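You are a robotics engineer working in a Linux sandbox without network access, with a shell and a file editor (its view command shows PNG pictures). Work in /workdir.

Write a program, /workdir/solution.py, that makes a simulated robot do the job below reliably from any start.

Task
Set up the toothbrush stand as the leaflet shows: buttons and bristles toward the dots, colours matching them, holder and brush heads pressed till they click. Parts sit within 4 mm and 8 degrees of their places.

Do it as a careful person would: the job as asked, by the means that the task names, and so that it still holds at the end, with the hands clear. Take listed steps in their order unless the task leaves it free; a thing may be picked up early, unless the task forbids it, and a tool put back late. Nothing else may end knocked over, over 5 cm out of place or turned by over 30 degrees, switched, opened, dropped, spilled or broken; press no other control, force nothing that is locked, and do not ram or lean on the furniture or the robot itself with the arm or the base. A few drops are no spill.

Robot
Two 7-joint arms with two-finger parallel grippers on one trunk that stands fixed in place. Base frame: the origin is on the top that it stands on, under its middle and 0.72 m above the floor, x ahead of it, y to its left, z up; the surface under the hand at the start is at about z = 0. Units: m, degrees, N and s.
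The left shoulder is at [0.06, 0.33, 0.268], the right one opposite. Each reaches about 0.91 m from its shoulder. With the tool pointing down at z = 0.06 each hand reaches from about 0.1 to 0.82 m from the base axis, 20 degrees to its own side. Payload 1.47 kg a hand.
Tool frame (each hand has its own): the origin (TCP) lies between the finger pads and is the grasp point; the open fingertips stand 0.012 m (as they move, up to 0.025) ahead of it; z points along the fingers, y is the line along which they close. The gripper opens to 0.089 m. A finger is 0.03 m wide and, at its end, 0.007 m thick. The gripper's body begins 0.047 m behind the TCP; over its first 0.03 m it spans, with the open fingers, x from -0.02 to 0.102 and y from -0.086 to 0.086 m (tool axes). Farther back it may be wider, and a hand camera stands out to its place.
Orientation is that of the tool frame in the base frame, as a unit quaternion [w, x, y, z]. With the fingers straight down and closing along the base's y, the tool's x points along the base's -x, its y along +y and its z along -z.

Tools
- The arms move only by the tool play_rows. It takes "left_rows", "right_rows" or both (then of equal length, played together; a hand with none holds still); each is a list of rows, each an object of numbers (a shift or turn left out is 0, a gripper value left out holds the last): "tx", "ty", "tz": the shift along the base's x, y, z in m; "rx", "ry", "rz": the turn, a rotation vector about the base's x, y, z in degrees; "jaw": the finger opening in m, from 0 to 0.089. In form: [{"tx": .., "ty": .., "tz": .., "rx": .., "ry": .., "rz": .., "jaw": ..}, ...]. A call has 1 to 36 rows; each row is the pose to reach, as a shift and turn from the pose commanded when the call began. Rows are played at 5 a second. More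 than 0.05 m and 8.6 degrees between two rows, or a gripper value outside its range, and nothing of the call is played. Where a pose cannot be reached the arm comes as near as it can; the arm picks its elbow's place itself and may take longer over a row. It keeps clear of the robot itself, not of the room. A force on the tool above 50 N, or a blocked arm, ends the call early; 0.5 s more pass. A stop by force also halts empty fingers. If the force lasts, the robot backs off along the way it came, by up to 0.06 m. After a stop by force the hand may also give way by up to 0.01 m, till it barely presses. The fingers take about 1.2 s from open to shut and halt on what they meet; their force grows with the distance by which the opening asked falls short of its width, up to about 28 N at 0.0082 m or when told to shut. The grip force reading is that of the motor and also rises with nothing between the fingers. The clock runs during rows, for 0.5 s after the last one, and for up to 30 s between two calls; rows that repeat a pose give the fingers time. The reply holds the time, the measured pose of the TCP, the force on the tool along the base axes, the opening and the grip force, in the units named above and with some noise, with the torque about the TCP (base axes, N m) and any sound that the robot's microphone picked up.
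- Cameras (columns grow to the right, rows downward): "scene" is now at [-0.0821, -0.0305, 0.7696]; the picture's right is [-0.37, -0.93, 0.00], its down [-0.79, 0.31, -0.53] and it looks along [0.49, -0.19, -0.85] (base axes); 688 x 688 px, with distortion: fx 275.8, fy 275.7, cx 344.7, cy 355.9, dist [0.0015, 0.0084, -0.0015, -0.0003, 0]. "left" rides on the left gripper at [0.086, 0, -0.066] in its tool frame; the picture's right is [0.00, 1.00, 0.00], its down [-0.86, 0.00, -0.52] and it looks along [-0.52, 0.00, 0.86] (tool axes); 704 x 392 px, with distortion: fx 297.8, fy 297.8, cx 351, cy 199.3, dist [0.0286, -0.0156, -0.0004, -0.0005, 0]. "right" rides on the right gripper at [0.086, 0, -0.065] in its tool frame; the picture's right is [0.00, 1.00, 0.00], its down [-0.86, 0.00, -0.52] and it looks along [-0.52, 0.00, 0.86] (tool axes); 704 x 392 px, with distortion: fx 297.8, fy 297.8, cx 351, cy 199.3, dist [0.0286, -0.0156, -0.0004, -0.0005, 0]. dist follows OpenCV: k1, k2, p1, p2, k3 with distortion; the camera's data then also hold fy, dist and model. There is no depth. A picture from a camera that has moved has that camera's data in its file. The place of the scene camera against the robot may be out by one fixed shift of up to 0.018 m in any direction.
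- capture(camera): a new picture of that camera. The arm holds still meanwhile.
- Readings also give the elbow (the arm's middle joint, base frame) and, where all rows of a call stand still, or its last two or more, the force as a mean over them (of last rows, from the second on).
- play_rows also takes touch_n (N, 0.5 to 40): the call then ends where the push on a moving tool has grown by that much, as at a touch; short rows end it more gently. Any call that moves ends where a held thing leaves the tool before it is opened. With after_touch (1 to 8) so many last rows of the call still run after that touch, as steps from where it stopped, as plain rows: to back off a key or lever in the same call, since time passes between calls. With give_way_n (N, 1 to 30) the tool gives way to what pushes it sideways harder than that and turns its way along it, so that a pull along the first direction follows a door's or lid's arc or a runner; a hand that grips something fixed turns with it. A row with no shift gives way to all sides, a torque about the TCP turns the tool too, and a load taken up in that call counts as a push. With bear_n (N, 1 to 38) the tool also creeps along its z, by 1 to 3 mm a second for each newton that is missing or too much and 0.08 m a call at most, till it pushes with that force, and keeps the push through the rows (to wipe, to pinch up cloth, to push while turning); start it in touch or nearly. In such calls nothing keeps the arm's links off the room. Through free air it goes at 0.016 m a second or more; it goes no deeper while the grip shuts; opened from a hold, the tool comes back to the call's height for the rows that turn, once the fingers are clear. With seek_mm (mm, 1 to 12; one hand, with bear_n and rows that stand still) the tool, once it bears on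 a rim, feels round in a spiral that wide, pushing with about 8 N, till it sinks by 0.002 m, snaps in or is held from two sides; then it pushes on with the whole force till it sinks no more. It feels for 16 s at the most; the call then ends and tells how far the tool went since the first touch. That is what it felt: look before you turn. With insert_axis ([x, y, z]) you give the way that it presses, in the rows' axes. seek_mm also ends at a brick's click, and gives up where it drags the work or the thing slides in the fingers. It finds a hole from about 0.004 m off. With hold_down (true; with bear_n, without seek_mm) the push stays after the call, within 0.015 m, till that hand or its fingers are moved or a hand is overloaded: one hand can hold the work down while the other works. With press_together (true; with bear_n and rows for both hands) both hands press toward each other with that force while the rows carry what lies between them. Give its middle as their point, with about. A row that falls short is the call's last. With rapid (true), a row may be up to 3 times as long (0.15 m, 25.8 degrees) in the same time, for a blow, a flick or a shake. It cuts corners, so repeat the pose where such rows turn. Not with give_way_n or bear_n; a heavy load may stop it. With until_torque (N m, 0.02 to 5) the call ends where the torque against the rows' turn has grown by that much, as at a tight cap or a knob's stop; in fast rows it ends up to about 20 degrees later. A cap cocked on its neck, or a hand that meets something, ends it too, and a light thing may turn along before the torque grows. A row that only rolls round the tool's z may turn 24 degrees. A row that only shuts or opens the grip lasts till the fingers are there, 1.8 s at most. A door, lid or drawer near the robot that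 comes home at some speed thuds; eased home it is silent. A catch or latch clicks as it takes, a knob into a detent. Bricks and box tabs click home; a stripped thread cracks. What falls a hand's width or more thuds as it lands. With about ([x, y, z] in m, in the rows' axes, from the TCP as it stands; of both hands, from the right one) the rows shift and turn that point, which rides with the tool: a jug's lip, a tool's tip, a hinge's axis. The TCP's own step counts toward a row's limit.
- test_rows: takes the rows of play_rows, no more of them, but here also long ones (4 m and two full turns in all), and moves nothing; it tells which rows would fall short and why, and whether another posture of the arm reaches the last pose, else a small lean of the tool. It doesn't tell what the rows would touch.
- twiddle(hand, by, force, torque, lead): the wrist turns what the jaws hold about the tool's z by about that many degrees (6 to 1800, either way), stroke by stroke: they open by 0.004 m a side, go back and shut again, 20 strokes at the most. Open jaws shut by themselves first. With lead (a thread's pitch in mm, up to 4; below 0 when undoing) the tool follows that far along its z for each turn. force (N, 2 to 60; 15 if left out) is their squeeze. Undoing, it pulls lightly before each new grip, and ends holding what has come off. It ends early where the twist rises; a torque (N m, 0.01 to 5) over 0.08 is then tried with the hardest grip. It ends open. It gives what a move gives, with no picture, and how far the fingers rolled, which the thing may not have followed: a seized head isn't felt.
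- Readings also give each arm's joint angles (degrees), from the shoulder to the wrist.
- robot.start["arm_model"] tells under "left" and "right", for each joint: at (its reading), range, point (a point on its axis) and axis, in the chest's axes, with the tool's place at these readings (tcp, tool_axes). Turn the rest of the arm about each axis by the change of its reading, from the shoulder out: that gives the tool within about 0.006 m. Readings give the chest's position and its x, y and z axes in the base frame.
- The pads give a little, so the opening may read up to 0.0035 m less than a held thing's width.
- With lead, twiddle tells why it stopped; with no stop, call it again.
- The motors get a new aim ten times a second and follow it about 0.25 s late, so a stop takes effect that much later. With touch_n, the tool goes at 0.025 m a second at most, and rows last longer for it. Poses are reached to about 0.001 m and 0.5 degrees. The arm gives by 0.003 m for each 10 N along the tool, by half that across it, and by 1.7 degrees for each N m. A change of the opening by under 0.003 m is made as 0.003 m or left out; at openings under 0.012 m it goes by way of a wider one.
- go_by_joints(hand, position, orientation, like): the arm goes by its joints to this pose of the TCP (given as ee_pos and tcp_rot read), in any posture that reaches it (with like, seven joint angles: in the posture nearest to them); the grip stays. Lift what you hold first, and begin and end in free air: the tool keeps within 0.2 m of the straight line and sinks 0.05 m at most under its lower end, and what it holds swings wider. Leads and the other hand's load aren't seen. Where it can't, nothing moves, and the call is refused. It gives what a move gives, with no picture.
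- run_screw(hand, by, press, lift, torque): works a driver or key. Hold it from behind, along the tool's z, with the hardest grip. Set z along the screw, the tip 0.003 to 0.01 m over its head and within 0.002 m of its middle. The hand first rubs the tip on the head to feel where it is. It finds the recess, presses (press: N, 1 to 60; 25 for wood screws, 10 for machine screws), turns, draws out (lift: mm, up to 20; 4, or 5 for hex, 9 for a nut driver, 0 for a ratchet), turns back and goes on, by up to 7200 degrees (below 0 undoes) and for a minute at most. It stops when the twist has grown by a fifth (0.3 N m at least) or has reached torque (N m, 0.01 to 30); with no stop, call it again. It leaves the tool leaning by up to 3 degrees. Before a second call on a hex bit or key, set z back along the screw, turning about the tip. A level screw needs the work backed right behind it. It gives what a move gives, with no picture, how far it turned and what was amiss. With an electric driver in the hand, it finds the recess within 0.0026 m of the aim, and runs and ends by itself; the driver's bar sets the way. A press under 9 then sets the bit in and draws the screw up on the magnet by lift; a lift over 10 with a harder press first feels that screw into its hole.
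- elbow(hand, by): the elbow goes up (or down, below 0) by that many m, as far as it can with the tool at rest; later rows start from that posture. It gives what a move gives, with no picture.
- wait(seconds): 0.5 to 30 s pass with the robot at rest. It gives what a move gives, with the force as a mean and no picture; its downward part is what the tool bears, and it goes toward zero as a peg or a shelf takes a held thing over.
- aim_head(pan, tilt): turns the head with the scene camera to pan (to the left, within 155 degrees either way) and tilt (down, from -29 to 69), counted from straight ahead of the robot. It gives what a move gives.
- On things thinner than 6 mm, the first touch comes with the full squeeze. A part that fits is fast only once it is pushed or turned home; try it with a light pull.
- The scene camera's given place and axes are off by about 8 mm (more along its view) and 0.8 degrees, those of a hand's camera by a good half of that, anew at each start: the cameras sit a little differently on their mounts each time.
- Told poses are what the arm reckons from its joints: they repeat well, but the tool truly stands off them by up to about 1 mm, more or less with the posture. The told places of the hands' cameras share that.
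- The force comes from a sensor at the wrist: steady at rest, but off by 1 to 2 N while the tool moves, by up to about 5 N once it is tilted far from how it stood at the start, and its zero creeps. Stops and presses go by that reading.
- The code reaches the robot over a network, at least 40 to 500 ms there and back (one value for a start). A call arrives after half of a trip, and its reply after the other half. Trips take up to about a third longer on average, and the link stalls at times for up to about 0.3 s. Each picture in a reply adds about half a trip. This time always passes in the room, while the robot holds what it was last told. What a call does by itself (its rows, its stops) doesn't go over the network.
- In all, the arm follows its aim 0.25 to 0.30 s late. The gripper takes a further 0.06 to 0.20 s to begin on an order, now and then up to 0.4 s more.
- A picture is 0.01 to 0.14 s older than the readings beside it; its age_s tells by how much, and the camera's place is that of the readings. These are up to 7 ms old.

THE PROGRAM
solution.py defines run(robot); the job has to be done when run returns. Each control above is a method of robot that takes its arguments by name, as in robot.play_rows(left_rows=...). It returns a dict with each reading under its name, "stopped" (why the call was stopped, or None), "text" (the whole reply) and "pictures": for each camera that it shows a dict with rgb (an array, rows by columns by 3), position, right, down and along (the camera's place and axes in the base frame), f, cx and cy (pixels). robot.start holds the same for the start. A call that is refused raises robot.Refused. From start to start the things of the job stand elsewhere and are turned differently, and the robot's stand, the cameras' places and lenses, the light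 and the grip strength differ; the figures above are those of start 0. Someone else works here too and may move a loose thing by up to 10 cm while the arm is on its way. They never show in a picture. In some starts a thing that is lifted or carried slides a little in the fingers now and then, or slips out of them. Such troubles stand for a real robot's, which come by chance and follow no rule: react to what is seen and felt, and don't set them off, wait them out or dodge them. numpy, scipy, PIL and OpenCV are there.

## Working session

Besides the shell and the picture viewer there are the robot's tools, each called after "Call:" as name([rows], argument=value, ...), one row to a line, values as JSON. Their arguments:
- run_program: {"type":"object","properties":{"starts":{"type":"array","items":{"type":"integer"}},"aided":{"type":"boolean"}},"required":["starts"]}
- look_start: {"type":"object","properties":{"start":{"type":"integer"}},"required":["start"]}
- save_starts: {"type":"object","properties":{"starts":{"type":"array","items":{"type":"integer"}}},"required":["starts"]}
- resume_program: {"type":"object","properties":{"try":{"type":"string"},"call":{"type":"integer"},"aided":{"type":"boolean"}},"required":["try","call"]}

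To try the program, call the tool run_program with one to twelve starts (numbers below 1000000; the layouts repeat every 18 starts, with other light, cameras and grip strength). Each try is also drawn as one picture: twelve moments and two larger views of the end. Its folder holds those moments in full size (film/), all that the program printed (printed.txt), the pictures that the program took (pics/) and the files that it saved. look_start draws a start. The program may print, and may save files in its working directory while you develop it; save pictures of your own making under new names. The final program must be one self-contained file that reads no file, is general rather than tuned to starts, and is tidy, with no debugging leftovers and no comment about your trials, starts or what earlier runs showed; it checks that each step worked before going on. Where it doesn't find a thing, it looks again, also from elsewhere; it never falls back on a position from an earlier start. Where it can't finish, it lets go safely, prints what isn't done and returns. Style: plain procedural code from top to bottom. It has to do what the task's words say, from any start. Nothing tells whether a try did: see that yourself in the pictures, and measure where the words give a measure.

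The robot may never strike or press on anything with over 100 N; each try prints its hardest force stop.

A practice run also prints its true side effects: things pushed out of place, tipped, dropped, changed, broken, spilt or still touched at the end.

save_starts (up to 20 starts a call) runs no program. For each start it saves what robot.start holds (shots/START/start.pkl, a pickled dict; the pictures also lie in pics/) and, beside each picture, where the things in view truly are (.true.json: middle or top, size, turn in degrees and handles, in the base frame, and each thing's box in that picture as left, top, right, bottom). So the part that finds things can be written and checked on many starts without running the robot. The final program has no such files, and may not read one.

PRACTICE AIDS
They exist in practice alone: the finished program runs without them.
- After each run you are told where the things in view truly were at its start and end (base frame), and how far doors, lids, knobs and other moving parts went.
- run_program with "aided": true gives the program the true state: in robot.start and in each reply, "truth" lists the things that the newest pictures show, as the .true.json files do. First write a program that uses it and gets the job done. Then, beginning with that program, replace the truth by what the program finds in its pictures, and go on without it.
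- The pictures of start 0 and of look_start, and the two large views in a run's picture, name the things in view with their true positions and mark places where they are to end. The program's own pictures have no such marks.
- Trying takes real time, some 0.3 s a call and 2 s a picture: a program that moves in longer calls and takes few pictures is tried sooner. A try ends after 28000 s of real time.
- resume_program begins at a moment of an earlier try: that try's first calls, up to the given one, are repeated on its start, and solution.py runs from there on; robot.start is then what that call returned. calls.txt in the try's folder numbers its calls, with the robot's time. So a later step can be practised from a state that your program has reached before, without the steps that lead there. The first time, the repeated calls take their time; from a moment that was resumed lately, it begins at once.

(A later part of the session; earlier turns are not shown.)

```bash
cd /workdir && cat src/e_*.py
```

```text
# ---------------------------------------------------------------- finding the things

FOUND = 0.45            # the share of its outline that a thing has to show
WANTED = {"rack": 1, "holder": 1, "tumbler": 1, "tube": 1, "timer": 1, "handle": 4, "head": 4,
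          **{colour + kind: 1 for colour in DOTS for kind in (" cover", " ring")}}
TABLE_GRID = level_grid((0.3, 0), 0.9, 0.015, 0)
MAIN_STATIONS = [(0.40, 25, -25, 0.34, -15), (0.50, 0, -25, 0.34, -15), (0.40, -35, -25, 0.34, -15),
                 (0.38, -65, -60, 0.34, -15), (0.38, -60, -150, 0.34, -15), (0.45, -25, -180, 0.34, -15),
                 (0.55, 5, -180, 0.34, -10), (0.45, 30, -200, 0.34, -10)]
OTHER_STATIONS = [(0.42, -65, -100, 0.36, -10), (0.45, -70, -30, 0.36, -10), (0.36, -60, -25, 0.36, 0)]
SPARE_STATIONS = [(0.35, 75, -30, 0.34, -10), (0.62, 45, -30, 0.32, -10), (0.64, 20, -90, 0.36, -10),
                  (0.62, -15, -90, 0.40, -15), (0.55, -40, -270, 0.38, -15), (0.33, 20, -180, 0.30, -10),
                  (0.22, -80, -60, 0.34, -10)]


def view_pose(point, yaw, tilt, gap):
    """The tool's pose from which its camera has a point in clear view below the fingers."""
    axes = tool(yaw, tilt)
    return point - axes @ (gap * turn("y", -10) @ CAMERA[1][:, 2] + CAMERA[0]), axes


def views_from(hand, poses, most=99):
    """Pictures from those of the poses that the hand can get to."""
    use(hand)
    views = []
    for pose in poses:
        try:
            if len(views) < most:
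                travel(hand, pose, WIDE)
                views.append(look(hand))
        except Trouble:
            continue
    return views


def views_round(point, most=3):
    """Pictures of a place from several sides, taken with the hand that is better placed for it."""
    views = []
    for hand in sorted(HANDS, key=lambda hand: abs(distance(point, SHOULDER[hand]) - 0.45) - 0.25 * (hand == state.main)):
        bearing = heading(point - SHOULDER[hand])
        poses = [view_pose(point, bearing + SIDE[hand] * twist, -15, 0.35) for twist in (290, 200, 110, 30, 155, 245)]
        if len(views) < 2:
            views += views_from(hand, [drawn_in(hand, pose) for pose in poses], most - len(views))
    return views


def table_views(hand, stations, higher=0):
    return views_from(hand, [shifted(station(hand, *key), UP * higher) for key in stations])


def table_middle():
    return np.array([0.3, 0.2 * SIDE[state.main], 0])


def find_base(views):
    """Finds the base, as it shows to cameras whose true seats are not known yet."""
    trials = []
    for pose, _ in likely_spots(views, new_thing("base", STANDING), STANDING, table_middle(), 0.75, 3):
        for yaw in (0, 180):
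            base = new_thing("base", (pose[0], turn("z", yaw) @ pose[1]))
            for view in best_views(views, base, 2):
                trials.append((fit([view], base, (20, 20, 10, 1, 1, 10), (16, 10, 6, 3, 2)), base.pose))
    support, pose = max(trials, key=lambda trial: trial[0], default=(0, None))
    if support > 0.7:
        state.things.append(new_thing("base", levelled(pose)))
        calibrate(views, named("base"), (14, 10, 6, 3, 2))


def find_leaflet(views):
    """The leaflet stands on a patch of its size where no view shows the table, with table beside it."""
    patch = Record(shape=[solid("no table", (0, 210, 96, 0), (2, 210, 96, 0))])
    flanks = np.array([[mm(-240, -50, 0), mm(240, -50, 0)]])
    trials = []
    for pose, _ in likely_spots(views, patch, STANDING, table_middle(), 0.75, 5):
        for yaw in (0, 180):
            leaflet = new_thing("leaflet", (pose[0], turn("z", yaw) @ pose[1]))
            support = fit(best_views(views, leaflet, 8), leaflet, (20, 20, 0, 0, 0, 10), (16, 10, 6, 3))
            if support > 0.35 and colour_map(views, "table", put(leaflet.pose, flanks)).max() > 0.15:
                trials.append((support, leaflet))
    if trials:
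        state.things.append(max(trials, key=lambda trial: trial[0])[1])


def find_wall(views):
    """The wall runs along the table's long edge behind the leaflet: gives its normal and its offset."""
    table = (colour_map(views, "table", TABLE_GRID) > 0.5).astype(np.uint8)
    spots = TABLE_GRID[cv2.morphologyEx(table, cv2.MORPH_OPEN, np.ones((4, 4), np.uint8)) > 0]
    position, axes = named("leaflet")[0].pose
    normal = min((axes @ turn("z", yaw)[:, 1] for yaw in range(-20, 21)), key=lambda normal: np.ptp(spots @ normal))
    return normal, float(np.clip((spots @ normal).max(), position @ normal + 0.15, position @ normal + 0.3))


def missing():
    return [name for name, count in WANTED.items() if len(named(name)) < count]


def places_for(name, centre, radius, fallen):
    """The ways in which a thing may rest, each with the middle and the radius of where it may."""
    floors = [(0, centre, radius)]
    if name.split()[-1] in ("ring", "head") or fallen:
        floors += [(corners(thing)[:, 2].max(), thing.pose[0], 0.13) for thing in named("rack") + named("base") * fallen]
    rests = [STANDING] + fallen_poses(name) * fallen
    return [(shifted(rest, UP * z), middle_at, within) for rest in rests for z, middle_at, within in floors]


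def find_things(views, centre, radius, fallen):
    """Adds those of the missing things that the views show to the known ones, the surest first."""
    for name in missing():
        count = WANTED[name] - len(named(name)) + 3
        found = [thing for where in places_for(name, centre, radius, fallen) for thing in search(views, name, *where, count)]
        for thing in sorted(found, key=lambda thing: -thing.support ** 2 * thing.match):
            if name in missing() and thing.support > FOUND and thing.match > 0.25 and not overlaps(thing):
                state.things.append(thing)


def square_heads():
    """The heads stand in a row along one side of their rack, with the bristles toward its middle."""
    for rack in named("rack"):
        for head in named("head"):
            x, y, z = put(invert(rack.pose), head.pose[0])
            if abs(x) < 0.095 and abs(abs(y) - 0.03) < 0.004 and abs(z - 0.008) < 0.003 and head.pose[1][2, 2] > 0.99:
                head.pose = head.pose[0], rack.pose[1] @ turn("z", 0 if y > 0 else 180)


def face_handles(views):
    """Turns round each loose handle whose dark button panel shows on its back rather than on its front."""
    for handle in loose("handle"):
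        votes = 0
        for view, side in [(view, side) for view in views for side in (1, -1)]:
            eye = camera_pose(view)[0]
            points = put(handle.pose, np.array([mm(x, 12.1 * side, z) for z in (58, 64, 80, 92) for x in (-3, 3)]))
            facing = side * handle.pose[1][:, 1] @ (eye - points[2]) / distance(eye, points[2])
            if facing > 0.15 and in_sight(view, handle, points).all():
                light = sample(view.rgb, project(view, points)[None])[0].sum(1) + 1.0
                votes += side * facing * np.clip(np.log(light[:6].mean() / light[6:].mean() / 0.68), -0.3, 0.3)
        if votes < 0:
            handle.pose = chain(handle.pose, (np.zeros(3), turn("z", 180)))


def plain_views(views, thing, share):
    """The best of the views that have this share of a thing in plain sight."""
    points = put(thing.pose, corners(thing))
    return [view for view in best_views(views, thing, 6) if in_sight(view, thing, points).mean() > share][:3]


def review(views):
    """Forgets the loose things that the views don't show where they were."""
    for thing in [thing for name in WANTED for thing in loose(name)]:
        near = plain_views(views, thing, 0.7)
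        if len(near) > 1 and not refit(near, thing, (2, 2, 0, 0, 0, 1), 0.3):
            state.things.remove(thing)


def follow_base(views):
    """Brings the base's pose up to date, with all that is on it, also where it has been moved."""
    base = named("base")[0]
    near = best_views(views, base, 3)
    if not near or refit(near, base, (2, 2, 0, 0, 0, 1), FOUND):
        return
    views, before, trials = views + views_round(base.pose[0]), base.pose, []
    for spot, _ in list(likely_spots(views, base, STANDING, before[0], 0.25, 4)):
        for yaw in (0, 180):
            place(base, (spot[0], turn("z", yaw) @ spot[1]))
            trials.append((fit(best_views(views, base, 3), base, (20, 20, 0, 0, 0, 10), (16, 10, 6, 3, 2)), base.pose))
    support, pose = max(trials, key=lambda trial: trial[0])
    place(base, pose if support > FOUND else before)


def account_for_things(views, point):
    """Checks the things against views of a place, and looks over the table for as long as any is missing."""
    review(views)
    find_things(views, point, 0.3, True)
    for hand, stations in ((state.main, MAIN_STATIONS), (other_hand(state.main), OTHER_STATIONS), (state.main, SPARE_STATIONS)):
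        if missing():
            views = views + table_views(hand, stations)
            review(views)
            find_things(views, table_middle(), 0.75, True)
    square_heads()
    face_handles(views)
    state.bare |= colour_map(views, "table", TABLE_GRID) > 0.7


def look_again(point):
    views = views_round(point * [1, 1, 0])
    follow_base(views)
    account_for_things(views, point)


def survey():
    """Looks over the table with both hands and finds everything on it."""
    views = []
    for higher in (0, 0.08):
        if not named("leaflet"):
            views += table_views(state.main, MAIN_STATIONS, higher)
        if not named("base"):
            find_base(views)
        if named("base") and not named("leaflet"):
            find_leaflet(views)
    if not named("leaflet"):
        raise Trouble("the base and its leaflet are not to be seen")
    state.wall = find_wall(views)
    views += table_views(other_hand(state.main), OTHER_STATIONS) + views_round(named("base")[0].pose[0], 4)
    calibrate(views, named("base"), (14, 10, 6, 3, 2))
    state.things += [thing for thing in search(views, "bottle", STANDING, table_middle(), 0.9, 2) if thing.support > FOUND][:1]
    find_things(views, table_middle(), 0.75, False)
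    calibrate(views, [thing for thing in state.things if thing.kind in ("base", "rack", "holder", "handle")], (3, 2))
    account_for_things(views, table_middle())
```

```bash
cd /workdir && cat src/f_*.py
```

```text
# ---------------------------------------------------------------- choosing a grasp

ANY_YAW = range(0, 360, 15)

# For each kind of part: the hand's yaws round it, its width there and the height of the fingertips on it (mm).
GRASPS = {
    "holder": [((0, 180), 46, 24)],
    "tube": [((0, 180), 11, 86)],
    "timer": [(ANY_YAW, 22.6, 52)],
    "tumbler": [(ANY_YAW, 57, 54)],
    "handle": [((0, 180), 23.7, 82), ((90, 270), 28.7, 82)],
    "ring": [(ANY_YAW, 18.2, 1.2)],
    "head": [((0, 90, 180, 270), 10.8, 22)],
    "cover": [((0, 180), 20.1, 8), ((90, 270), 16.4, 8)],
}
# Grasps from any side that will do for moving a standing part out of a tight spot, but not for fitting it:
# the height of the fingertips, how far off the pads' middle it is taken (mm), and the most that the hand may lean.
ROUGH_GRASPS = {"cover": [(13, 0, 48), (13, 9, 36), (13, -9, 36)], "ring": [(1.2, 9, 0), (1.2, -9, 0)],
                "tube": [(52, 0, 48)], "handle": [(82, 0, 48)], "head": [(22, 0, 48)]}
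# The turns that leave a part looking the same.
LIKE_TURNS = {"tube": [0, 180], "cover": [0, 180], "timer": ANY_YAW, "tumbler": ANY_YAW, "ring": ANY_YAW}
MOST_LEAN = 58
PLAY = 0.014            # by how much the fingers open wider than a part
SQUEEZE = 0.009         # by how much they are told to shut narrower
HOVER = 0.016           # how far above its seat a part is looked at


def upright(pose):
    return pose[1][2, 2] > 0.97


def lean(axes):
    """How far the fingers lean from straight down; infinite unless they close about level."""
    return np.degrees(np.arccos(np.clip(-axes[2, 2], -1, 1))) if abs(axes[2, 1]) < 0.2 else np.inf


def grasps_on(part, rough=False):
    """The grasps that come at a part from above, the straightest first."""
    found = [Record(axes=tool(yaw, tilt), width=width / 1000, height=height / 1000, aside=0, doubt=0)
             for yaws, width, height in GRASPS[part.kind] for yaw in yaws for tilt in range(-168, 181, 12)]
    found += [Record(axes=tool(yaw, tilt), width=2 * abs(corners(part) @ tool(yaw)[:, 1]).max(), height=height / 1000,
                     aside=aside / 1000, doubt=1 + abs(aside) / 9 + abs(np.sin(np.radians(2 * yaw))))
              for height, aside, most in ROUGH_GRASPS.get(part.kind, []) if rough and upright(part.pose)
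              for yaw in ANY_YAW for tilt in range(-most, most + 1, 12)]
    for grasp in found:
        grasp.cost = grasp.doubt + lean(part.pose[1] @ grasp.axes) / 10
    return sorted([grasp for grasp in found if grasp.cost - grasp.doubt < MOST_LEAN / 10], key=lambda grasp: grasp.cost)


def grasp_pose(part, grasp, later_up):
    """The tool's pose in the frame of a part that it holds; later_up is the part's way up when it is set down."""
    up, fingers = part.pose[1][2], finger_boxes(grasp.width)
    aside = grasp.aside or np.clip(-0.046 * (up @ grasp.axes[:, 0]), -0.011, 0.011)
    pad = np.array([aside, 0, fingertip(grasp.width) - 0.004])
    pose = UP * (grasp.height + 0.004) - grasp.axes @ pad - up * 0.008 * (abs(up[2]) < 0.5), grasp.axes
    for way, most in ((up, 0.03), (later_up, 0.013 * (part.kind != "ring"))):
        tips = min((put(pose, box_corners(*box)) @ way).min() for box in fingers)
        pose = shifted(pose, way * np.clip((corners(part) @ way).min() + 0.001 - tips, 0, most))
    return pose


def standoff(part, pose):
    """How far above a grasp the fingers are clear of the part."""
    return max(put(part.pose, corners(part))[:, 2].max() + 0.012 - lowest(pose, finger_boxes(0.03)), 0.03)


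def strain(hand, pose):
    """How awkward a pose is for the arm; infinite where it is out of the question."""
    wrist, twist = wrist_offset(hand, pose), to_polar(hand, pose)[2]
    outward, across, up = turn("z", -heading(pose[0] - SHOULDER[hand])) @ wrist
    stretch, fold = np.linalg.norm(wrist), np.linalg.norm([max(outward - 0.05, 0), across / 2, up])
    if stretch > REACH or fold < 0.13 or outward < 0.08 or not 18 < twist < 342:
        return np.inf
    room = arm_room(hand, pose)
    return ((abs(twist - 180) / 160) ** 4 + 70 * max(0.185 - fold, 0) + 25 * max(stretch - 0.67, 0)
            + (60 * max(0.03 - room, 0) if room > 0.002 else np.inf))


def crowding(points, pose, width):
    """How tight it is for the hand to come down to a pose; infinite where there is no room."""
    points, bulk = points[np.linalg.norm(points[:, :2] - pose[0][:2], axis=1) < 0.35], hand_bulk(width + PLAY)
    if lowest(pose, BODY_BOXES) < 0.006:
        return np.inf
    room, tips = 0.05, lowest(pose, bulk[0][1])
    for lift in np.arange(0, 0.26, 0.025):
        points = points[points[:, 2] > tips + lift - (0.012 if lift else 0.0005)]
        room = min(room, clearance(points, shifted(pose, UP * lift), bulk))
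        if room < 0.0025:
            return np.inf
    return 3 * max(1 - room / 0.012, 0) ** 2


def pose_cost(hand, points, pose, width):
    """How bad it is for a hand to work in a pose."""
    slant = lean(pose[1])
    cost = strain(hand, pose) + strain(hand, shifted(pose, UP * 0.04)) / 10 + slant / 20 if slant < MOST_LEAN else np.inf
    return cost + crowding(points, pose, width) if cost < np.inf else cost


def alike(a, b):
    return distance(a[0], b[0]) < 0.03 and distance(a[1][:, 2], b[1][:, 2]) < 0.15 and angle_between(a[1], b[1]) < 35


def options(hand, part, goals, rough=False):
    """The ways in which a hand could take a part and set it at one of the goals (pose, cost), the best first."""
    points, found, costs = obstacles(part), [], {}

    def cost_at(pose, width):
        key = tuple(np.r_[pose[0], pose[1].ravel()].round(4))
        if key not in costs:
            costs[key] = pose_cost(hand, points, pose, width)
        return costs[key]

    least = min(cost for _, cost in goals)
    for grasp in grasps_on(part, rough):
        if len({id(plan.grasp) for plan in found if plan.cost < least + grasp.cost}) > 7:
            break
        pose = grasp_pose(part, grasp, goals[0][0][1][2])
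        pick = chain(part.pose, pose)
        if clearance(SURFACES[part.name], pose, hand_bulk(grasp.width + 0.004)) == 0:
            continue
        first = grasp.doubt + cost_at(pick, grasp.width) + 2 * sum(alike(pick, other) for other in part.tried)
        for goal, extra in goals if first < np.inf else []:
            put_at = chain(goal, pose)
            cost = first + extra + cost_at(put_at, grasp.width)
            if cost < np.inf:
                cost += abs(to_polar(hand, put_at)[2] - to_polar(hand, pick)[2]) / 360
                found.append(Record(cost=cost, hand=hand, part=part, width=grasp.width, rough=grasp.doubt > 0,
                                    grasp=pose, goal=goal, pick=pick, place=put_at))
    return sorted(found, key=lambda plan: plan.cost)


def first_that_works(plans, lift):
    """The first of the plans that the robot says it can follow; lift is the height of the approach to the goal."""
    failed = []
    for plan in sorted(plans, key=lambda plan: plan.cost):
        if len(failed) >= 14:
            break
        if any(alike(pose, other) for pose in (plan.pick, plan.place) for other in failed):
            continue
        use(plan.hand)
        above = shifted(plan.pick, UP * standoff(plan.part, plan.pick))
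        there = route_from_here(plan.hand, above, plan.width + PLAY)
        if not (there and reachable(plan.hand, there.outline + [plan.pick], plan.width + PLAY)):
            failed.append(plan.pick)
            continue
        bulk = hand_bulk(plan.width) + load_bulk(plan.part, invert(plan.grasp))
        onward = route(plan.hand, above, shifted(plan.place, UP * lift), bulk, obstacles(plan.part))
        if onward and reachable(plan.hand, there.outline + onward.outline + [plan.place], plan.width + PLAY):
            return plan
        failed.append(plan.place)
    return None


def seat_pose(seat):
    host = seat.host.part.pose if seat.host.part else seat_pose(seat.host)
    return chain(host, (seat.mouth - UP * seat.depth, LEVEL))


def seat_goals(seat):
    turns = LIKE_TURNS.get(seat.name.split()[-1], [0])
    return [(chain(seat_pose(seat), (np.zeros(3), turn("z", yaw))), 0) for yaw in turns]


def direct_plan(seat, dearest):
    """The best way to take a standing part straight to its seat."""
    for hand in hands_in_order():
        plans = [plan for part in loose(seat.name) if upright(part.pose)
                 for plan in options(hand, part, seat_goals(seat)) if plan.cost < dearest]
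        plan = first_that_works(plans, seat.depth + HOVER)
        if plan:
            return plan
    return None


def free_spots(part, hands, count):
    """Places on the bare table with room round them that these hands reach well, each with its cost."""
    size = np.linalg.norm(corners(part), axis=1).max() if part.kind == "holder" else 0.03
    spots = TABLE_GRID[cv2.erode(state.bare.astype(np.uint8), np.ones((7, 7), np.uint8)) > 0].astype(float)
    room = cKDTree(obstacles(part)[:, :2]).query(spots[:, :2])[0] - size
    costs = 40 * np.maximum(0.09 - room, 0) + 2 * np.linalg.norm(spots - part.pose[0] * [1, 1, 0], axis=1)
    costs += 30 * np.maximum(0.15 - spots[:, 0], 0)
    for hand in hands:
        costs += 20 * np.maximum(abs(np.linalg.norm((spots - SHOULDER[hand])[:, :2], axis=1) - 0.43) - 0.13, 0)
    costs[room < 0.015] = np.inf
    for _ in range(count):
        if np.isfinite(costs).any():
            spot, cost = spots[costs.argmin()], costs.min()
            costs[np.linalg.norm(spots - spot, axis=1) < 0.09] = np.inf
            yield spot, cost


def parking(part, rest, hand, seat=None):
    """Goals on the table for a part; best is one at which it faces the arm as it will in its seat."""
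    ghost = seat and new_thing(part.name, seat_pose(seat))
    fitter = next((other for other in hands_in_order() if seat and options(other, ghost, seat_goals(seat))), hand)
    period = 360 / len(LIKE_TURNS.get(part.kind, [0]))
    goals = []
    for spot, cost in free_spots(part, {hand, fitter}, 4):
        best = heading(spot - SHOULDER[fitter])
        best += heading(ghost.pose[1][:, 0]) - heading(ghost.pose[0] - SHOULDER[fitter]) if seat else 0
        for yaw in range(0, 360, 30):
            off = abs((yaw + period / 2) % period - period / 2)
            goals.append((chain((spot, turn("z", best + yaw)), rest), cost + off / 45))
    return goals


def relay_plan(parts, seat=None):
    """A way to set one of these parts on a free spot: standing, or else lying, as a step toward that."""
    for rest in [STANDING] + [rest for rest in fallen_poses(parts[0].name) if abs(rest[1][2, 2]) < 0.5]:
        movable = [part for part in parts if upright(rest) or not upright(part.pose)]
        for hand in hands_in_order() if movable else []:
            goals = parking(parts[0], rest, hand, seat)
            plans = [plan for part in movable if goals for plan in options(hand, part, goals, True)]
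            plan = first_that_works(plans, HOVER)
            if plan:
                return plan
    return None


def clearing_plan(parts):
    """A way to move a loose neighbour of these parts out of the way."""
    def gap(thing):
        return min(distance(middle(thing)[:2], middle(part)[:2]) for part in parts)

    others = [thing for thing in state.things if thing.kind in GRASPS and thing.host is None and thing not in parts]
    plans = (relay_plan([thing]) for thing in sorted(others, key=gap) if gap(thing) < 0.11)
    return next((plan for plan in plans if plan), None)


def hemmed_in(steps):
    """The loose parts that will be hard to get at when their turn has come and the stand has grown."""
    things = [thing for thing in state.things if thing.kind not in GRASPS]
    found = []
    for step in steps:
        things += [new_thing(seat.name, seat_pose(seat)) for seat in step]
        points = np.vstack([put(thing.pose, SURFACES[thing.name]) for thing in things])
        for part in [part for name in dict.fromkeys(seat.name for seat in step) for part in loose(name)]:
            costs = (pose_cost(hand, points, chain(part.pose, grasp_pose(part, grasp, UP)), grasp.width)
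                     + 2 * (hand != state.main) for hand in hands_in_order() for grasp in grasps_on(part))
            if not any(cost < 3.5 for cost in costs):
                found.append(part)
    return found
```

```bash
cd /workdir && cat src/g_*.py
```

```text
# ---------------------------------------------------------------- taking and setting down

ROUND_ABOUT = [mm(0, 0, 0), mm(4, 0, 0), mm(-4, 0, 0), mm(0, 4, 0), mm(0, -4, 0)]
SEARCH_STEPS = [(0, 0), (0, 0), (1.3, 0), (-1.3, 0), (0, 1.3), (0, -1.3), (2.5, 0), (-2.5, 0)]


def gripping(hand):
    return state.held is not None and opening(hand) > state.squeeze + 0.002


def take(plan):
    """Picks a part up as planned, after a close look at it."""
    hand, part = plan.hand, plan.part
    part.tried.append(plan.pick)
    travel(hand, shifted(plan.pick, UP * standoff(part, plan.pick)), plan.width + PLAY)
    yaw_slack = 0 if part.kind in ("handle", "head") else 5
    if not refit([look(hand)], part, (4, 4, 0.2, 0, 0, yaw_slack), FOUND, ROUND_ABOUT):
        state.things.remove(part)
        raise Trouble("the %s is not where it was" % part.name)
    pick = chain(part.pose, plan.grasp)
    move(hand, shifted(pick, UP * standoff(part, pick)))
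    if not move(hand, pick, 0.005, touch_n=5) and distance(reading(hand)[0], pick[0]) > 0.002:
        raise Trouble("the fingers did not get down to the %s" % part.name)
    narrowest = min(width for _, width, _ in GRASPS[part.kind]) / 1000
    state.squeeze = narrowest - SQUEEZE
    set_jaw(hand, state.squeeze)
    if not (narrowest if plan.rough else plan.width) - 0.005 < opening(hand) < plan.width + 0.003:
        raise Trouble("the fingers missed the %s" % part.name)
    grip = chain(invert(reading(hand)), part.pose)
    state.held, state.grip = part, (grip[0] * [1, 0, 1], grip[1])
    rise(hand, 0.03, 0.006)
    see_grip(look(hand))


def see_grip(view):
    """Measures how the held part sits between the fingers. It slides most readily along them."""
    part, axes = state.held, view.tool[1]
    if not gripping(view.hand):
        raise Trouble("the %s slipped out of the fingers" % part.name)
    part.pose = before = chain(view.tool, state.grip)
    best = fit([view], part, (0.3, 0.3, 0.3, 0.1, 0.15, 0.1), (3, 2, 2), axes), part.pose
    for doubt, slack, across in ((0.08, (0.5, 0.4, 4, 0.1, 0.3, 0.1), [0]), (0.25, (3, 0.4, 4, 0.3, 5, 0.3), [-9, -3, 3, 9])):
        for slide in [mm(x, 0, z) for x in across for z in range(-18, 25, 6) if best[0] < 0.95 - doubt]:
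            part.pose = shifted(before, axes @ slide)
            best = max(best, (fit([view], part, slack, (8, 4, 2, 2), axes) - doubt, part.pose), key=lambda trial: trial[0])
    part.pose = best[1]
    state.grip = chain(invert(view.tool), part.pose)


def release(hand):
    part = state.held
    set_jaw(hand, opening(hand) + PLAY)
    state.held = None
    rise(hand, standoff(part, reading(hand)))


def line_up(hand, goal):
    """Comes down to a pose, and makes up for the arm's own error by its reading."""
    miss, aim = np.zeros(3), goal
    for _ in range(3):
        aim = shifted(aim, miss * 0.8)
        play(hand, line(state.aim[hand], shifted(aim, UP * 0.008), 0.004))
        arrived = move(hand, aim, 0.003, touch_n=4)
        miss = (goal[0] - reading(hand)[0]) * [1, 1, 0]
        if not arrived or np.linalg.norm(miss) < 0.00045:
            return


def lower(hand, home, force):
    """Lowers the hand till it is held up with this force; gives how far above home it ends."""
    for _ in range(2):
        before = reading(hand)[0][2]
        goal = np.r_[state.aim[hand][0][:2], home[0][2] - 0.003 - 0.0004 * force], state.aim[hand][1]
        move(hand, goal, 0.0015, touch_n=force)
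        if reading(hand)[0][2] < home[0][2] + 0.001 or reading(hand)[0][2] > before - 0.001:
            break
    return reading(hand)[0][2] - home[0][2]


def set_down(hand, goal):
    """Stands or lays the held part on the table."""
    travel(hand, shifted(chain(goal, invert(state.grip)), UP * 0.035))
    see_grip(look(hand))
    home = chain(goal, invert(state.grip))
    move(hand, shifted(home, UP * 0.015), 0.005, touch_n=4)
    lower(hand, shifted(home, -UP * 0.02), 3)
    state.held.pose = goal
    release(hand)


def put_aside(hand):
    """Sets the held part on any free spot that suits the way it is held."""
    part, points = state.held, obstacles(state.held)
    part.pose = chain(reading(hand), state.grip)
    for rest in [STANDING] + fallen_poses(part.name):
        goals = [(cost + pose_cost(hand, points, chain(goal, invert(state.grip)), opening(hand)), goal)
                 for goal, cost in parking(part, rest, hand)]
        for cost, goal in sorted(goals, key=lambda entry: entry[0])[:12]:
            place_at = chain(goal, invert(state.grip))
            way = cost < np.inf and route_from_here(hand, shifted(place_at, UP * 0.035), opening(hand))
            if way and reachable(hand, way.outline + [place_at], opening(hand)):
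                return set_down(hand, goal)
    raise Trouble("there is no room for the %s" % part.name)


def see_seat(view, seat):
    """Brings the poses of the base and of the handle under a seat up to date."""
    base = named("base")[0]
    place(base, levelled(base.pose))
    if not refit([view], base, (1.5, 1.5, 0.5, 0.1, 0.1, 0.3), 0.3, ROUND_ABOUT[:1]):
        raise Trouble("the base is not where it was")
    for handle in named("handle"):
        if seat.host.part in [handle] + riders(handle):
            refit([view], handle, (0.5, 0.5, 0.1, 0.15, 0.15, 0), 0.2)


def insert(plan, seat):
    """Sets the held part into its seat, presses it home if it is to click, and lets go."""
    hand, part = plan.hand, plan.part
    yaw = heading((seat_pose(seat)[1].T @ plan.goal[1])[:, 0])
    if LIKE_TURNS.get(part.kind) is ANY_YAW:
        yaw = heading((seat_pose(seat)[1].T @ plan.place[1] @ state.grip[1])[:, 0])

    def seated():
        return chain(seat_pose(seat), (np.zeros(3), turn("z", yaw)))

    def home(lift=0.0):
        return shifted(chain(seated(), invert(state.grip)), UP * lift)

    travel(hand, home(seat.depth + HOVER + 0.02))
    for across in SEARCH_STEPS:
        move(hand, home(seat.depth + HOVER), 0.005, touch_n=4)
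        view = look(hand)
        see_grip(view)
        see_seat(view, seat)
        if seat.latch and distance(home()[0], chain(seated(), plan.grasp)[0]) > 0.008:
            raise Trouble("the %s has slid too far in the fingers to be pressed" % part.name)
        line_up(hand, shifted(home(seat.depth + 0.002), home()[1] @ mm(*across, 0) * [1, 1, 0]))
        left = lower(hand, home(), 5)
        if seat.latch + 0.004 < left < seat.depth - 0.004:
            left = lower(hand, home(), 9)
        if left < seat.latch + 0.004:
            break
    else:
        raise Trouble("the %s doesn't go into its seat" % part.name)
    state.heard = ""
    for force in (22, 30, 38) if seat.latch else ():
        if "snap" not in state.heard:
            lower(hand, home(), force)
    if seat.latch and "snap" not in state.heard:
        raise Trouble("the %s doesn't click" % part.name)
    part.pose = seated()
    release(hand)
    if not refit([look(hand)], part, (0.5, 0.5, 1, 0.3, 0.3, 0), 0.25) and not seat.latch:
        state.things.remove(part)
        raise Trouble("the %s did not stay in its seat" % part.name)
    seat.part, seat.seen, part.host = part, True, seat.host.part


def let_go():
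    """Frees the working hand; gives the place where something may have been left."""
    hand = state.hand
    if gripping(hand):
        rise(hand, 0.04)
        try:
            put_aside(hand)
            return reading(hand)[0]
        except Trouble as trouble:
            print(trouble)
    if gripping(hand):
        lower(hand, (reading(hand)[0] * [1, 1, 0], LEVEL), 3)
    if state.held:
        state.things.remove(state.held)
    state.held = None
    set_jaw(hand, opening(hand) + PLAY)
    rise(hand, 0.06)
    return reading(hand)[0]


# ---------------------------------------------------------------- the job

def relay(plan):
    take(plan)
    set_down(plan.hand, plan.goal)
    look_again(plan.goal[0])


def make_room(steps):
    """Moves the parts that the growing stand would shut in to free spots while that can be done."""
    for part in hemmed_in(steps):
        try:
            plan = part in state.things and relay_plan([part])
            if plan:
                relay(plan)
        except Trouble as trouble:
            print(trouble)
            look_again(let_go())


def fill(seat):
    """Gets a part into a seat, by way of a free spot where it has fallen over or is hard to take."""
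    moves = 0
    for _ in range(9):
        try:
            if not loose(seat.name):
                look_again(table_middle())
            parts = loose(seat.name)
            if not parts:
                return
            plan = direct_plan(seat, 7 if moves == 0 else np.inf)
            if plan:
                take(plan)
                return insert(plan, seat)
            moves += 1
            plan = relay_plan(parts, seat) or moves > 1 and clearing_plan(parts)
            if plan:
                relay(plan)
            elif moves > 1:
                return
        except Trouble as trouble:
            print(trouble)
            look_again(let_go())


def leaflet_steps():
    """The seats to be filled, step by step: each has its mouth on its host, its depth and its latch's travel (mm)."""
    def seat(name, host, mouth, depth, latch=0):
        return Record(name=name, host=host, mouth=mm(*mouth), depth=depth / 1000, latch=latch / 1000,
                      part=None, seen=False)

    base = Record(part=named("base")[0])
    holder = seat("holder", base, (50, 31, 26), 14, 7.5)
    handles = [seat("handle", base, (x, -28, 26), 18) for x in DOTS.values()]
    heads = [seat("head", handle, (0, 0, 140), 17, 7) for handle in handles]
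    return [[holder],
            [seat("timer", holder, (28, 0, 36), 28), seat("tube", holder, (-22, 0, 36), 22)],
            [seat("tumbler", base, (-78, 31, 26), 10)],
            handles,
            [seat(colour + " ring", handle, (0, 0, 140), 25) for colour, handle in zip(DOTS, handles)],
            heads,
            [seat(colour + " cover", head, (0, -3.5, 68), 24) for colour, head in zip(DOTS, heads)]]


def inspect(seats):
    """Looks round the stand. A part that doesn't show in its seat, and turns up elsewhere, has to be fitted again."""
    centre = named("base")[0].pose[0]
    views = views_round(centre + UP * 0.06)
    follow_base(views)
    for seat in [seat for seat in seats if seat.part]:
        near = plain_views(views, seat.part, 0.3)
        seat.seen = not near or any(refit([view], seat.part, (0.3, 0.3, 0.3, 0.1, 0.1, 0), 0.25) for view in near)
    doubtful = [seat for seat in seats if seat.part and not seat.seen]
    state.things = [thing for thing in state.things if all(thing is not seat.part for seat in doubtful)]
    account_for_things(views, centre)
    for seat in doubtful:
        if seat.name in missing():
            state.things.append(seat.part)
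        else:
            seat.part = None


def build(steps):
    """Works on the first unfinished step till there is none, or till one has failed three times."""
    tries = [0] * len(steps)
    while True:
        number = next((k for k, step in enumerate(steps) if any(seat.part is None for seat in step)), None)
        if number is None or tries[number] == 3:
            return
        tries[number] += 1
        make_room(steps)
        for seat in steps[number]:
            if seat.part is None:
                fill(seat)
        inspect(sum(steps, []))


def retire():
    """Leaves the hands empty and clear of the stand."""
    try:
        if state.held:
            let_go()
        park(state.hand)
    except Trouble as trouble:
        print(trouble)
        rise(state.hand, 0.08)


def begin(robot):
    state.robot, state.reply, state.heard = robot, robot.start, ""
    state.aim = {hand: reading(hand) for hand in HANDS}
    state.mount = {hand: CAMERA for hand in HANDS}
    state.tables = {hand: [] for hand in HANDS}
    state.white = {hand: np.full(3, 200, np.float32) for hand in HANDS}
    state.main = state.hand = "left" if robot.start["head pan, tilt"][0] > 0 else "right"
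    state.held = state.grip = state.wall = None
    state.bare = np.zeros(TABLE_GRID.shape[:2], bool)
    state.things = [new_thing("post", STANDING)]
    state.things += [new_thing("pedestal", (SHOULDER[hand] * [1, 1, 0], LEVEL)) for hand in HANDS]


def run(robot):
    begin(robot)
    steps = []
    try:
        survey()
        steps = leaflet_steps()
        build(steps)
    except (Trouble, robot.Refused) as trouble:
        print(trouble)
    retire()
    undone = [seat.name for step in steps for seat in step if not (seat.part and seat.seen)] if steps else ["everything"]
    print("Not done: " + ", ".join(undone) if undone else "The toothbrush stand is set up.")
```

```bash
cd /workdir && cat dev/wrap.py dev/off.py dev/build.sh dev/lg.sh dev/show.py tmp/t19.py tmp/t20.py
```

```text
# ======== development logging (never part of the final file) ========
import pickle as _pk, time as _tm, traceback as _tb, copy as _cp, os as _os
np.set_printoptions(precision=1,suppress=True,linewidth=200)
_LOG=open('log.txt','w'); _D=Record(calls=0,n=0,quiet=0,t=0)
def log(*a): print(f"[{_D.calls} {_D.t:.0f}s]",*a,file=_LOG,flush=True)
def _ps(p):
    z=p[1][:,2]; return f"{p[0]*1000} y{heading(p[1][:,0]):.1f} t{np.degrees(np.arccos(min(1,abs(z[2])))):.1f}"
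def _delta(a,b,axes): return f"d{(b[0]-a[0])@axes*1000} r{Rotation.from_matrix(b[1]@a[1].T).as_rotvec(degrees=True)@axes}"
class _Robot:
    def __init__(s,r): s._r=r; s.start=r.start; s.Refused=r.Refused
    def __getattr__(s,name):
        def call(**k):
            _D.calls+=1
            try: r=getattr(s._r,name)(**k)
            except s.Refused as e: log('REFUSED',name,e); raise
            _D.t=r.get('time_s',_D.t)
            if name=='test_rows':
                if 'fall short' in r['text']: log('  test',r['text'][r['text'].find('('):][:150])
            elif name=='capture': _D.truth=r.get('truth')
            else:
                h='left' if 'left_rows' in k or k.get('hand')=='left' else 'right'; rows=k.get(h+'_rows',[{}])
                extra={q:v for q,v in r.items() if not q.startswith(('hardest press','stops so far','left_','right_','chest','head pan','left joints','right joints','stopped in')) and q not in('stopped','text','time_s','pictures','truth')}
                log(f"  {h[0]} n{len(rows)}",'JOINTS' if name=='go_by_joints' else {q:v for q,v in k.items() if 'rows' not in q} or '',np.array(r[h+'_ee_pos'])*1000,'F',r[h+'_ft_force'],f"jaw {r[h+'_opening']*1000:.1f}/{r[h+'_finger_force']}",np.round(r[h+'_joint angles']).astype(int) if 'touch_n' not in k and (len(rows)>3 or name!='play_rows') else '',(r['stopped'] or '').replace('the commanded pose now lies on the row\'s line, as far along as the tool got','').replace('the force on the tool changed by as much as was asked','touch'),extra or '')
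            return r
        return call
def _snap():
    return dict(things=[dict(t.__dict__,shape=None,tried=[],host=state.things.index(t.host) if t.host in state.things else None) for t in state.things],mount=dict(state.mount),white=dict(state.white),main=state.main,bare=np.packbits(state.bare),wall=state.wall,grip=state.grip,held=None if state.held is None else state.things.index(state.held))
_look=look
def look(hand):
    v=_look(hand); v.id=_D.calls
    with open('views.pkl','ab') as f: _pk.dump((dict(v.__dict__,rgb=None,free=None),_snap(),_D.truth),f)
    log('  look',hand); return v
_fit=fit
def fit(views,thing,slack,reaches=(6,3,2),axes=None):
    a=thing.pose; s=_fit(views,thing,slack,reaches,axes)
    if views and not _D.quiet: log(f"    fit {thing.name} s{s:.2f}",_delta(a,thing.pose,views[0].tool[1]),'at',_ps(thing.pose))
    return s
def _wrap(name,before=None,after=None,quiet=0):
    if name not in globals(): return
    f=globals()[name]
    def g(*a,**k):
        if before: before(*a,**k)
        _D.quiet+=quiet; t=_tm.process_time()
        try: r=f(*a,**k)
        except Trouble as e:
            if not getattr(e,'said',0): e.said=1; log('TROUBLE in',name,':',e)
            raise
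        finally: _D.quiet-=quiet
        _D.cpu=_tm.process_time()-t
        if after: after(r,*a,**k)
        return r
    globals()[name]=g
_wrap("find_base",quiet=1); _wrap("find_leaflet",quiet=1)
_wrap('search',after=lambda r,v,name,rest,*a:any(t.support>.3 for t in r) and log('  search',name,_ps(rest),f"cpu{_D.cpu:.1f}",*[f"{t.match:.2f}/{t.support:.2f}{(t.pose[0][:2]*1000).round()}" for t in r[:6] if t.support>.25]),quiet=1)
_wrap('survey',after=lambda r:[log('  have',t.name,_ps(t.pose)) for t in state.things[3:]]+[log('mount',*[state.mount[h][0]*1000 for h in HANDS])])
def _pol(h,p):
    o=p[0]-SHOULDER[h]; a,_,u=turn('z',90-heading(p[1][:,1]))@p[1][:,2]
    return np.array([np.hypot(*o[:2])*100,heading(o),p[0][2]*100,to_polar(h,p)[2],heading((-u,a))]).round().astype(int)
_wrap('first_that_works',after=lambda r,plans,*a:log('PLAN',plans and plans[0].part.name,len(plans),r and f"{r.hand} w{r.width*1000:.0f} cost{r.cost:.1f} {'rough ' if r.rough else ''}pick{_pol(r.hand,r.pick)} place{_pol(r.hand,r.place)}"))
_wrap('hemmed_in',after=lambda r,s:r and log('HEMMED',[t.name for t in r],round(_D.cpu))); _wrap('travel'); _wrap('take',before=lambda p,*a:log('TAKE',p.part.name,_ps(p.part.pose))); _wrap('insert',before=lambda p,*a:log('INSERT',p.part.name),after=lambda r,p,*a:log('SET',p.part.name,_ps(chain(invert(named('base')[0].pose),p.part.pose))))
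_wrap('line_up',before=lambda h,g,*a:log('  goal',g[0]*1000),after=lambda r,h,g,*a:log('  lined',_delta(g,reading(h),g[1])))
_wrap('lower',after=lambda r,h,g,f:log(f'  LOWER {f}N left {r*1000:.1f} side',(reading(h)[0]-g[0])[:2]*1000,state.heard))
_wrap('see_grip',quiet=1,before=lambda v:setattr(_D,'g',state.grip),after=lambda r,v:log('  GRIP',state.held.name,_delta(_D.g,state.grip,LEVEL),f's{_fit([v],state.held,(0,)*6,(2,)):.2f}'))
_wrap('inspect',before=lambda s:log('INSPECT'),after=lambda r,s:log('INSPECTED unseen',[x.name for x in s if x.part and not x.seen],'missing',missing()))
_wrap('find_wall',after=lambda r,v:log('WALL',round(heading(r[0])),[round((r[1]-r[0]@SHOULDER[h])*1000) for h in HANDS]))
_wrap('let_go',before=lambda:log('RECOVER')); _wrap('set_down',before=lambda h,g:log('SETDOWN',state.held.name,_ps(g))); _wrap('relay_plan',before=lambda p,*a:log('RELAY?',p[0].name,*[_ps(x.pose) for x in p]),after=lambda r,*a:log('  cpu',round(_D.cpu))); _wrap('look_again',after=lambda r,p:log('LOOKED missing',missing()))
_wrap('review',quiet=1,after=lambda r,v:log('  review: missing',missing()))
_wrap('find_things',after=lambda r,*a:log('  found; missing',missing()))
_run=run
def run(robot):
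    try: _run(_Robot(robot))
    except Exception: log(_tb.format_exc()); print(_tb.format_exc()[-300:])
    log('END')
"""offline helpers: load src modules in one namespace, build views from recorded runs"""
import sys,glob,pickle,os
os.environ['OMP_NUM_THREADS']='1'
sys.path.insert(0,'/workdir/dev')
from data import shots,alltruth,RUNS
import numpy as np
for f in sorted(glob.glob('/workdir/src/*.py')): exec(compile(open(f).read(),f,'exec'))
if 'state' not in globals(): state=Record()

def reset():
    state.things=[]
    state.mount={h:CAMERA for h in('left','right')}; state.tables={h:[] for h in('left','right')}; state.white={h:np.full(3,200,np.float32) for h in('left','right')}
def oldviews(run):
    reset(); S=shots(run); V=[]
    for s in S:
        if s['cam']=='scene': continue
        v=new_view(s['cam'],s['pic'],s['r'][s['cam']+'_ee_pos'],s['r'][s['cam']+'_opening']); v.tag=s['tag']; V.append(v)
    return V,alltruth(S)
def draw(view,items,scale=3,crop=True,pad=25,reach=2):
    im=cv2.resize(view.rgb[:,:,::-1],None,fx=scale,fy=scale,interpolation=cv2.INTER_CUBIC); allp=[]
    for thing in items:
        for piece,rim,spots,normals in outlines(view,thing,in_the_way(view,thing)):
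            m,wt=find_edges(view,piece,spots,normals,reach); allp.append(spots)
            for s,n,d,k in zip(spots,normals,m,wt):
                cv2.circle(im,tuple(np.round((s+.5)*scale-.5).astype(int)),1,(0,255,0) if k>.5 and abs(d)<1 else (0,0,255),-1)
    if crop and allp:
        a=np.vstack(allp); lo=np.maximum(a.min(0)-pad,0)*scale; hi=(a.max(0)+pad)*scale
        im=im[int(lo[1]):int(hi[1]),int(lo[0]):int(hi[0])]
    return np.ascontiguousarray(im[::-1,::-1])
def pack(ims,out,width=1600):
    rows=[];cur=[];w=0
    for i in ims:
        i=i[:,:width]
        if w+i.shape[1]>width and cur: rows.append(cur);cur=[];w=0
        cur.append(i);w+=i.shape[1]+2
    rows.append(cur); H=sum(max(i.shape[0] for i in r)+2 for r in rows); M=np.zeros((H,width,3),np.uint8); y=0
    for r in rows:
        x=0
        for i in r: M[y:y+i.shape[0],x:x+i.shape[1]]=i; x+=i.shape[1]+2
        y+=max(i.shape[0] for i in r)+2
    cv2.imwrite(out,M)
def tpose(t): return np.r_[t['centre'][:2],0.],turn('z',t['yaw'])
np.set_printoptions(precision=4,suppress=True,linewidth=200)
def fitparams(make,p0,obs,free=None,reaches=(5,3,2,2,1.5),sig=3.0):
    """make(params)-> list of (shape,pose) per obs group"""
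    keys=[k for k in p0 if free is None or k in free]; p=dict(p0)
    for reach in reaches:
        J=[];M=[];Wt=[]
        base=make(p); pert=[make({**p,k:p[k]+0.1}) for k in keys]
        for g,views in enumerate(obs):
            shape,pose=base[g]; th=Record(shape=shape,pose=pose)
            for v in views:
                for piece,rim,spots,normals in outlines(v,th,in_the_way(v,th)):
                    m,wt=find_edges(v,piece,spots,normals,reach); i=[q is piece for q in shape].index(True)
                    sup=lambda sh,po:(project(v,put(po,sh[i].points))@normals.T).max(0)
                    s0=sup(shape,pose)
                    J.append(np.array([(sup(*q[g])-s0)/0.1 for q in pert]).T);M.append(m);Wt.append(wt)
        J,M,Wt=np.vstack(J),np.concatenate(M),np.concatenate(Wt)
        st=robust_step(J,M,Wt,np.full(len(keys),sig),np.array([p0[k]-p[k] for k in keys]),reach/2.5)
        for k,s in zip(keys,st): p[k]+=s
    print({k:round(float(p[k]),2) for k in keys},'support',round(float(np.mean(Wt*(abs(M-J@st)<1))),2),'med',round(float(np.median(abs(M-J@st)[Wt>.5])),2))
    return p
def P(p,k=''): return np.array([p[k+'x']/1000,p[k+'y']/1000,p.get(k+'z',0)/1000]),turn('z',p.get(k+'yaw',0))
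def TH(shape,pose): return Record(shape=shape,pose=pose)
def ray(v,px):
    d=np.array([(px[0]-v.cx)/v.fx,(px[1]-v.cy)/v.fy,1]); c=camera_pose(v); return c[0],c[1]@d/np.linalg.norm(d)
def triang(rays):
    A=sum(np.eye(3)-np.outer(d,d) for o,d in rays); b=sum((np.eye(3)-np.outer(d,d))@o for o,d in rays); return np.linalg.solve(A,b)
def hulls(v,things,scale=1):
    im=cv2.resize(v.rgb[:,:,::-1],None,fx=scale,fy=scale)
    for t in things:
        for pc in solids(t.shape):
            P3=put(t.pose,pc.points); loc=put(invert(camera_pose(v)),P3)
            if (loc[:,2]>.02).all(): cv2.polylines(im,[cv2.convexHull((project(v,P3)*scale).astype(np.int32))],True,(0,255,0),1)
            else:
                for q in project(v,P3[loc[:,2]>.02])*scale: cv2.circle(im,(int(q[0]),int(q[1])),1,(0,0,255),-1)
    return np.ascontiguousarray(im[::-1,::-1])

def load(run):
    """views of a logged run; each has .snap (state before it was used) and .truth"""
    d=f'/workdir/runs/{run}'; V=[]; f=open(d+'/views.pkl','rb')
    fs=sorted(glob.glob(d+'/pics/*.png')); fs=[x for x in fs if not os.path.basename(x).startswith('000_')]
    while True:
        try: v,s,t=pickle.load(f)
        except EOFError: break
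        v=Record(**v); v.snap=s; v.truth=t; V.append(v)
    assert len(fs)>=len(V),(len(fs),len(V))
    reset(); state.mount=dict(V[-1].snap['mount']); state.white=dict(V[-1].snap['white']); state.main=V[-1].snap['main']
    for v,x in zip(V,fs):
        assert x.endswith(v.hand+'.png'); v.file=x; v.rgb=cv2.imread(x)[:,:,::-1].copy(); mask_fingers(v)
    return V
def restore(s):
    state.things=[Record(**dict(t,shape=SHAPES[t['name']])) for t in s['things']]
    for t in state.things: t.host=None if getattr(t,'host',None) is None else state.things[t.host]; t.tried=[]
    state.mount=dict(s['mount']); state.white=dict(s['white']); state.main=s['main']; state.grip=s['grip']; state.wall=s.get('wall')
    state.held=None if s['held'] is None else state.things[s['held']]
def truths(V):
    T=[]
    for v in V:
        t=v.truth or []
        for x in (t['things'] if isinstance(t,dict) else t):
            if not any(y['name']==x['name'] and np.linalg.norm(np.subtract(y['centre'],x['centre']))<0.005 for y in T): T.append(x)
    return T
def ps(p): return f"{np.round(p[0]*1000,1)} y{heading(p[1][:,0]):.1f} t{np.degrees(np.arccos(min(1,abs(p[1][2,2])))):.1f}"
def stub(V):
    """planner without a robot"""
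    g=globals(); g['reachable']=lambda *a:True; g['use']=lambda h:None
    state.aim={h:station(h,.35,0,180,.4) for h in HANDS}; g['reading']=lambda h:station(h,.2,5,320,.45); state.wall=find_wall(V[:8])
    state.reply={h+'_opening':.05 for h in HANDS}; state.reply.update({h+'_joint angles':[0]*7 for h in HANDS})
    state.bare=np.zeros(TABLE_GRID.shape[:2],bool); state.bare|=colour_map(V[:15],'table',TABLE_GRID)>.7
def seats_of():
    """the leaflet's seats with the parts that stand in them"""
    S=[s for step in leaflet_steps() for s in step]
    for s in S:
        if s.host.part:
            for t in named(s.name):
                if t.host is s.host.part and distance(t.pose[0],seat_pose(s)[0])<.01: s.part=t
    return S
def pol(h,p):
    o=p[0]-SHOULDER[h]; a,_,u=turn('z',90-heading(p[1][:,1]))@p[1][:,2]
    return np.array([np.hypot(*o[:2])*100,heading(o),p[0][2]*100,to_polar(h,p)[2],heading((-u,a))]).round().astype(int)
def pl(r): return r and f"{r.hand} cost{r.cost:.1f} w{r.width*1000:.0f} {'rough' if r.rough else ''} pick{pol(r.hand,r.pick)} place{pol(r.hand,r.place)} goal {ps(r.goal)}"
def why(part):
    print(part.name,ps(part.pose),'in leaflet frame',(put(invert(named('leaflet')[0].pose),part.pose[0])*1000).round())
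    for g in grasps_on(part):
        pose=grasp_pose(part,g,UP); pick=chain(part.pose,pose); bulk=hand_bulk(g.width+PLAY); worst=(1,'',0)
        for t in state.things:
            if t is part or distance(t.pose[0],pick[0])>.45: continue
            P=put(t.pose,SURFACES[t.name]); P=P[P[:,2]>lowest(pick,bulk[0][1])-.0005]
            for lift in np.arange(0,.26,.025): worst=min(worst,(round(clearance(P,shifted(pick,UP*lift),bulk),4),t.name,round(lift,3)))
        print(f"  w{g.width*1000:.0f} yaw{heading(pick[1][:,1])-90:.0f} tilt{pol('left',pick)[4]} self{clearance(SURFACES[part.name], pose, hand_bulk(g.width + 0.004))*1000:.1f}",[round(float(strain(h,pick)),1) for h in HANDS],*worst)
#!/bin/bash
# build.sh dev  -> solution.py with logging ; build.sh final -> clean solution.py
cd /workdir; cat src/*.py > solution.py
[ "$1" = dev ] && cat dev/wrap.py >> solution.py
[ -n "$2" ] && cat $2 >> solution.py
python -c "import ast;ast.parse(open('solution.py').read())" && wc -l solution.py
#!/bin/bash
# lg.sh run from-pattern to-pattern [grep filter]
awk "/$2/{f=1} f{print} f&&/$3/{exit}" /workdir/runs/$1/log.txt | grep -v ' look ' | sed "s/{'stopped in row[^}]*}//; s/stopped in row \([0-9]*\) (\w* hand)/stop\1/; s/  */ /g; s/\[ /[/g; s/{'touch_n': /t{/" | grep -E "${4:-.}" | cut -c1-${5:-170}
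"""show.py run id[:names] ... : draws fitted outlines (state after the fits = next snapshot when asked by +) """
import sys; sys.path.insert(0,'/workdir/dev')
from off import *
V=load(sys.argv[1]); ims=[]
scale=float(os.environ.get('S',2)); box=[int(x) for x in os.environ.get('B','200,0,504,392').split(',')]
for a in sys.argv[2:]:
    k=[v.id for v in V].index(int(a.rstrip('+r'))); v=V[k]
    restore(V[min(k+1,len(V)-1)].snap if a.endswith('+') else v.snap)
    if state.held and v.snap['held'] is not None: state.held.pose=chain(v.tool,state.grip)
    near=[t for t in state.things[3:] if distance(t.pose[0][:2],v.tool[0][:2])<.06 or t.name=='base'] if not a.endswith('r') else []
    im=draw(v,near,scale,False)[::-1,::-1]; im=np.ascontiguousarray(im[int(box[1]*scale):int(box[3]*scale),int(box[0]*scale):int(box[2]*scale)][::-1,::-1])
    cv2.putText(im,a,(5,20),0,.7,(0,255,255),2); ims.append(im)
pack(ims,'/workdir/tmp/a.png',int(os.environ.get('W',1640)))
import sys,time; sys.path.insert(0,'dev')
from off import *
import fk
for run in sys.argv[1:]:
    V=load(run); restore(V[15].snap)
    for t in state.things: t.kind=t.name.split()[-1]
    stub(V); n,o=state.wall
    b=search(V[:15],"bottle",STANDING,table_middle(),.9,2)
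    print(run,'wall',round(heading(n)),[round((o-n@SHOULDER[h])*1000) for h in HANDS],'bottle',[(round(t.support,2),(t.pose[0][:2]*1000).round()) for t in b],'park',[round(arm_room(h,g)*1000) for h,g in ((state.main,station(state.main,.5,45,180,.42)),(other_hand(state.main),station(other_hand(state.main),.2,5,320,.45)),(other_hand(state.main),station(other_hand(state.main),.25,-10,180,.42)))])
    t0=time.time(); S=leaflet_steps(); H=hemmed_in(S)
    for p in H: t=time.time(); r=relay_plan([p]); print('   hemmed',p.name,pl(r),round(time.time()-t,1)); 
    for seat in sum(S,[]):
        t=time.time(); r=direct_plan(seat,7)
        if not r or r.cost>4.5 or r.hand!=state.main or time.time()-t>8: print('  ',seat.name,pl(r),round(time.time()-t,1))
        part=r.part if r else loose(seat.name)[0]; part.pose=seat_pose(seat); seat.part=part; part.host=seat.host.part
    print('   cpu',round(time.time()-t0))
import sys,time; sys.path.insert(0,'dev')
from off import *
import mont
ims=[]
for run in '015_start0 015_start2 015_start3 015_start4 015_start5 015_start7 014_start1 014_start13'.split():
    V=load(run); restore(V[15].snap); n=sum(v.hand==state.main for v in V[:8])
    m=colour_map(V[:8],'table',TABLE_GRID); im=cv2.cvtColor((m*255).astype(np.uint8),cv2.COLOR_GRAY2BGR); im[m>.3,2]=255
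    im=cv2.resize(im[::-1,::-1],None,fx=3,fy=3,interpolation=cv2.INTER_NEAREST); cv2.putText(im,run,(5,20),0,.6,(0,255,255),1); ims.append(im)
mont.mont(ims,4,'tmp/a.png')
```

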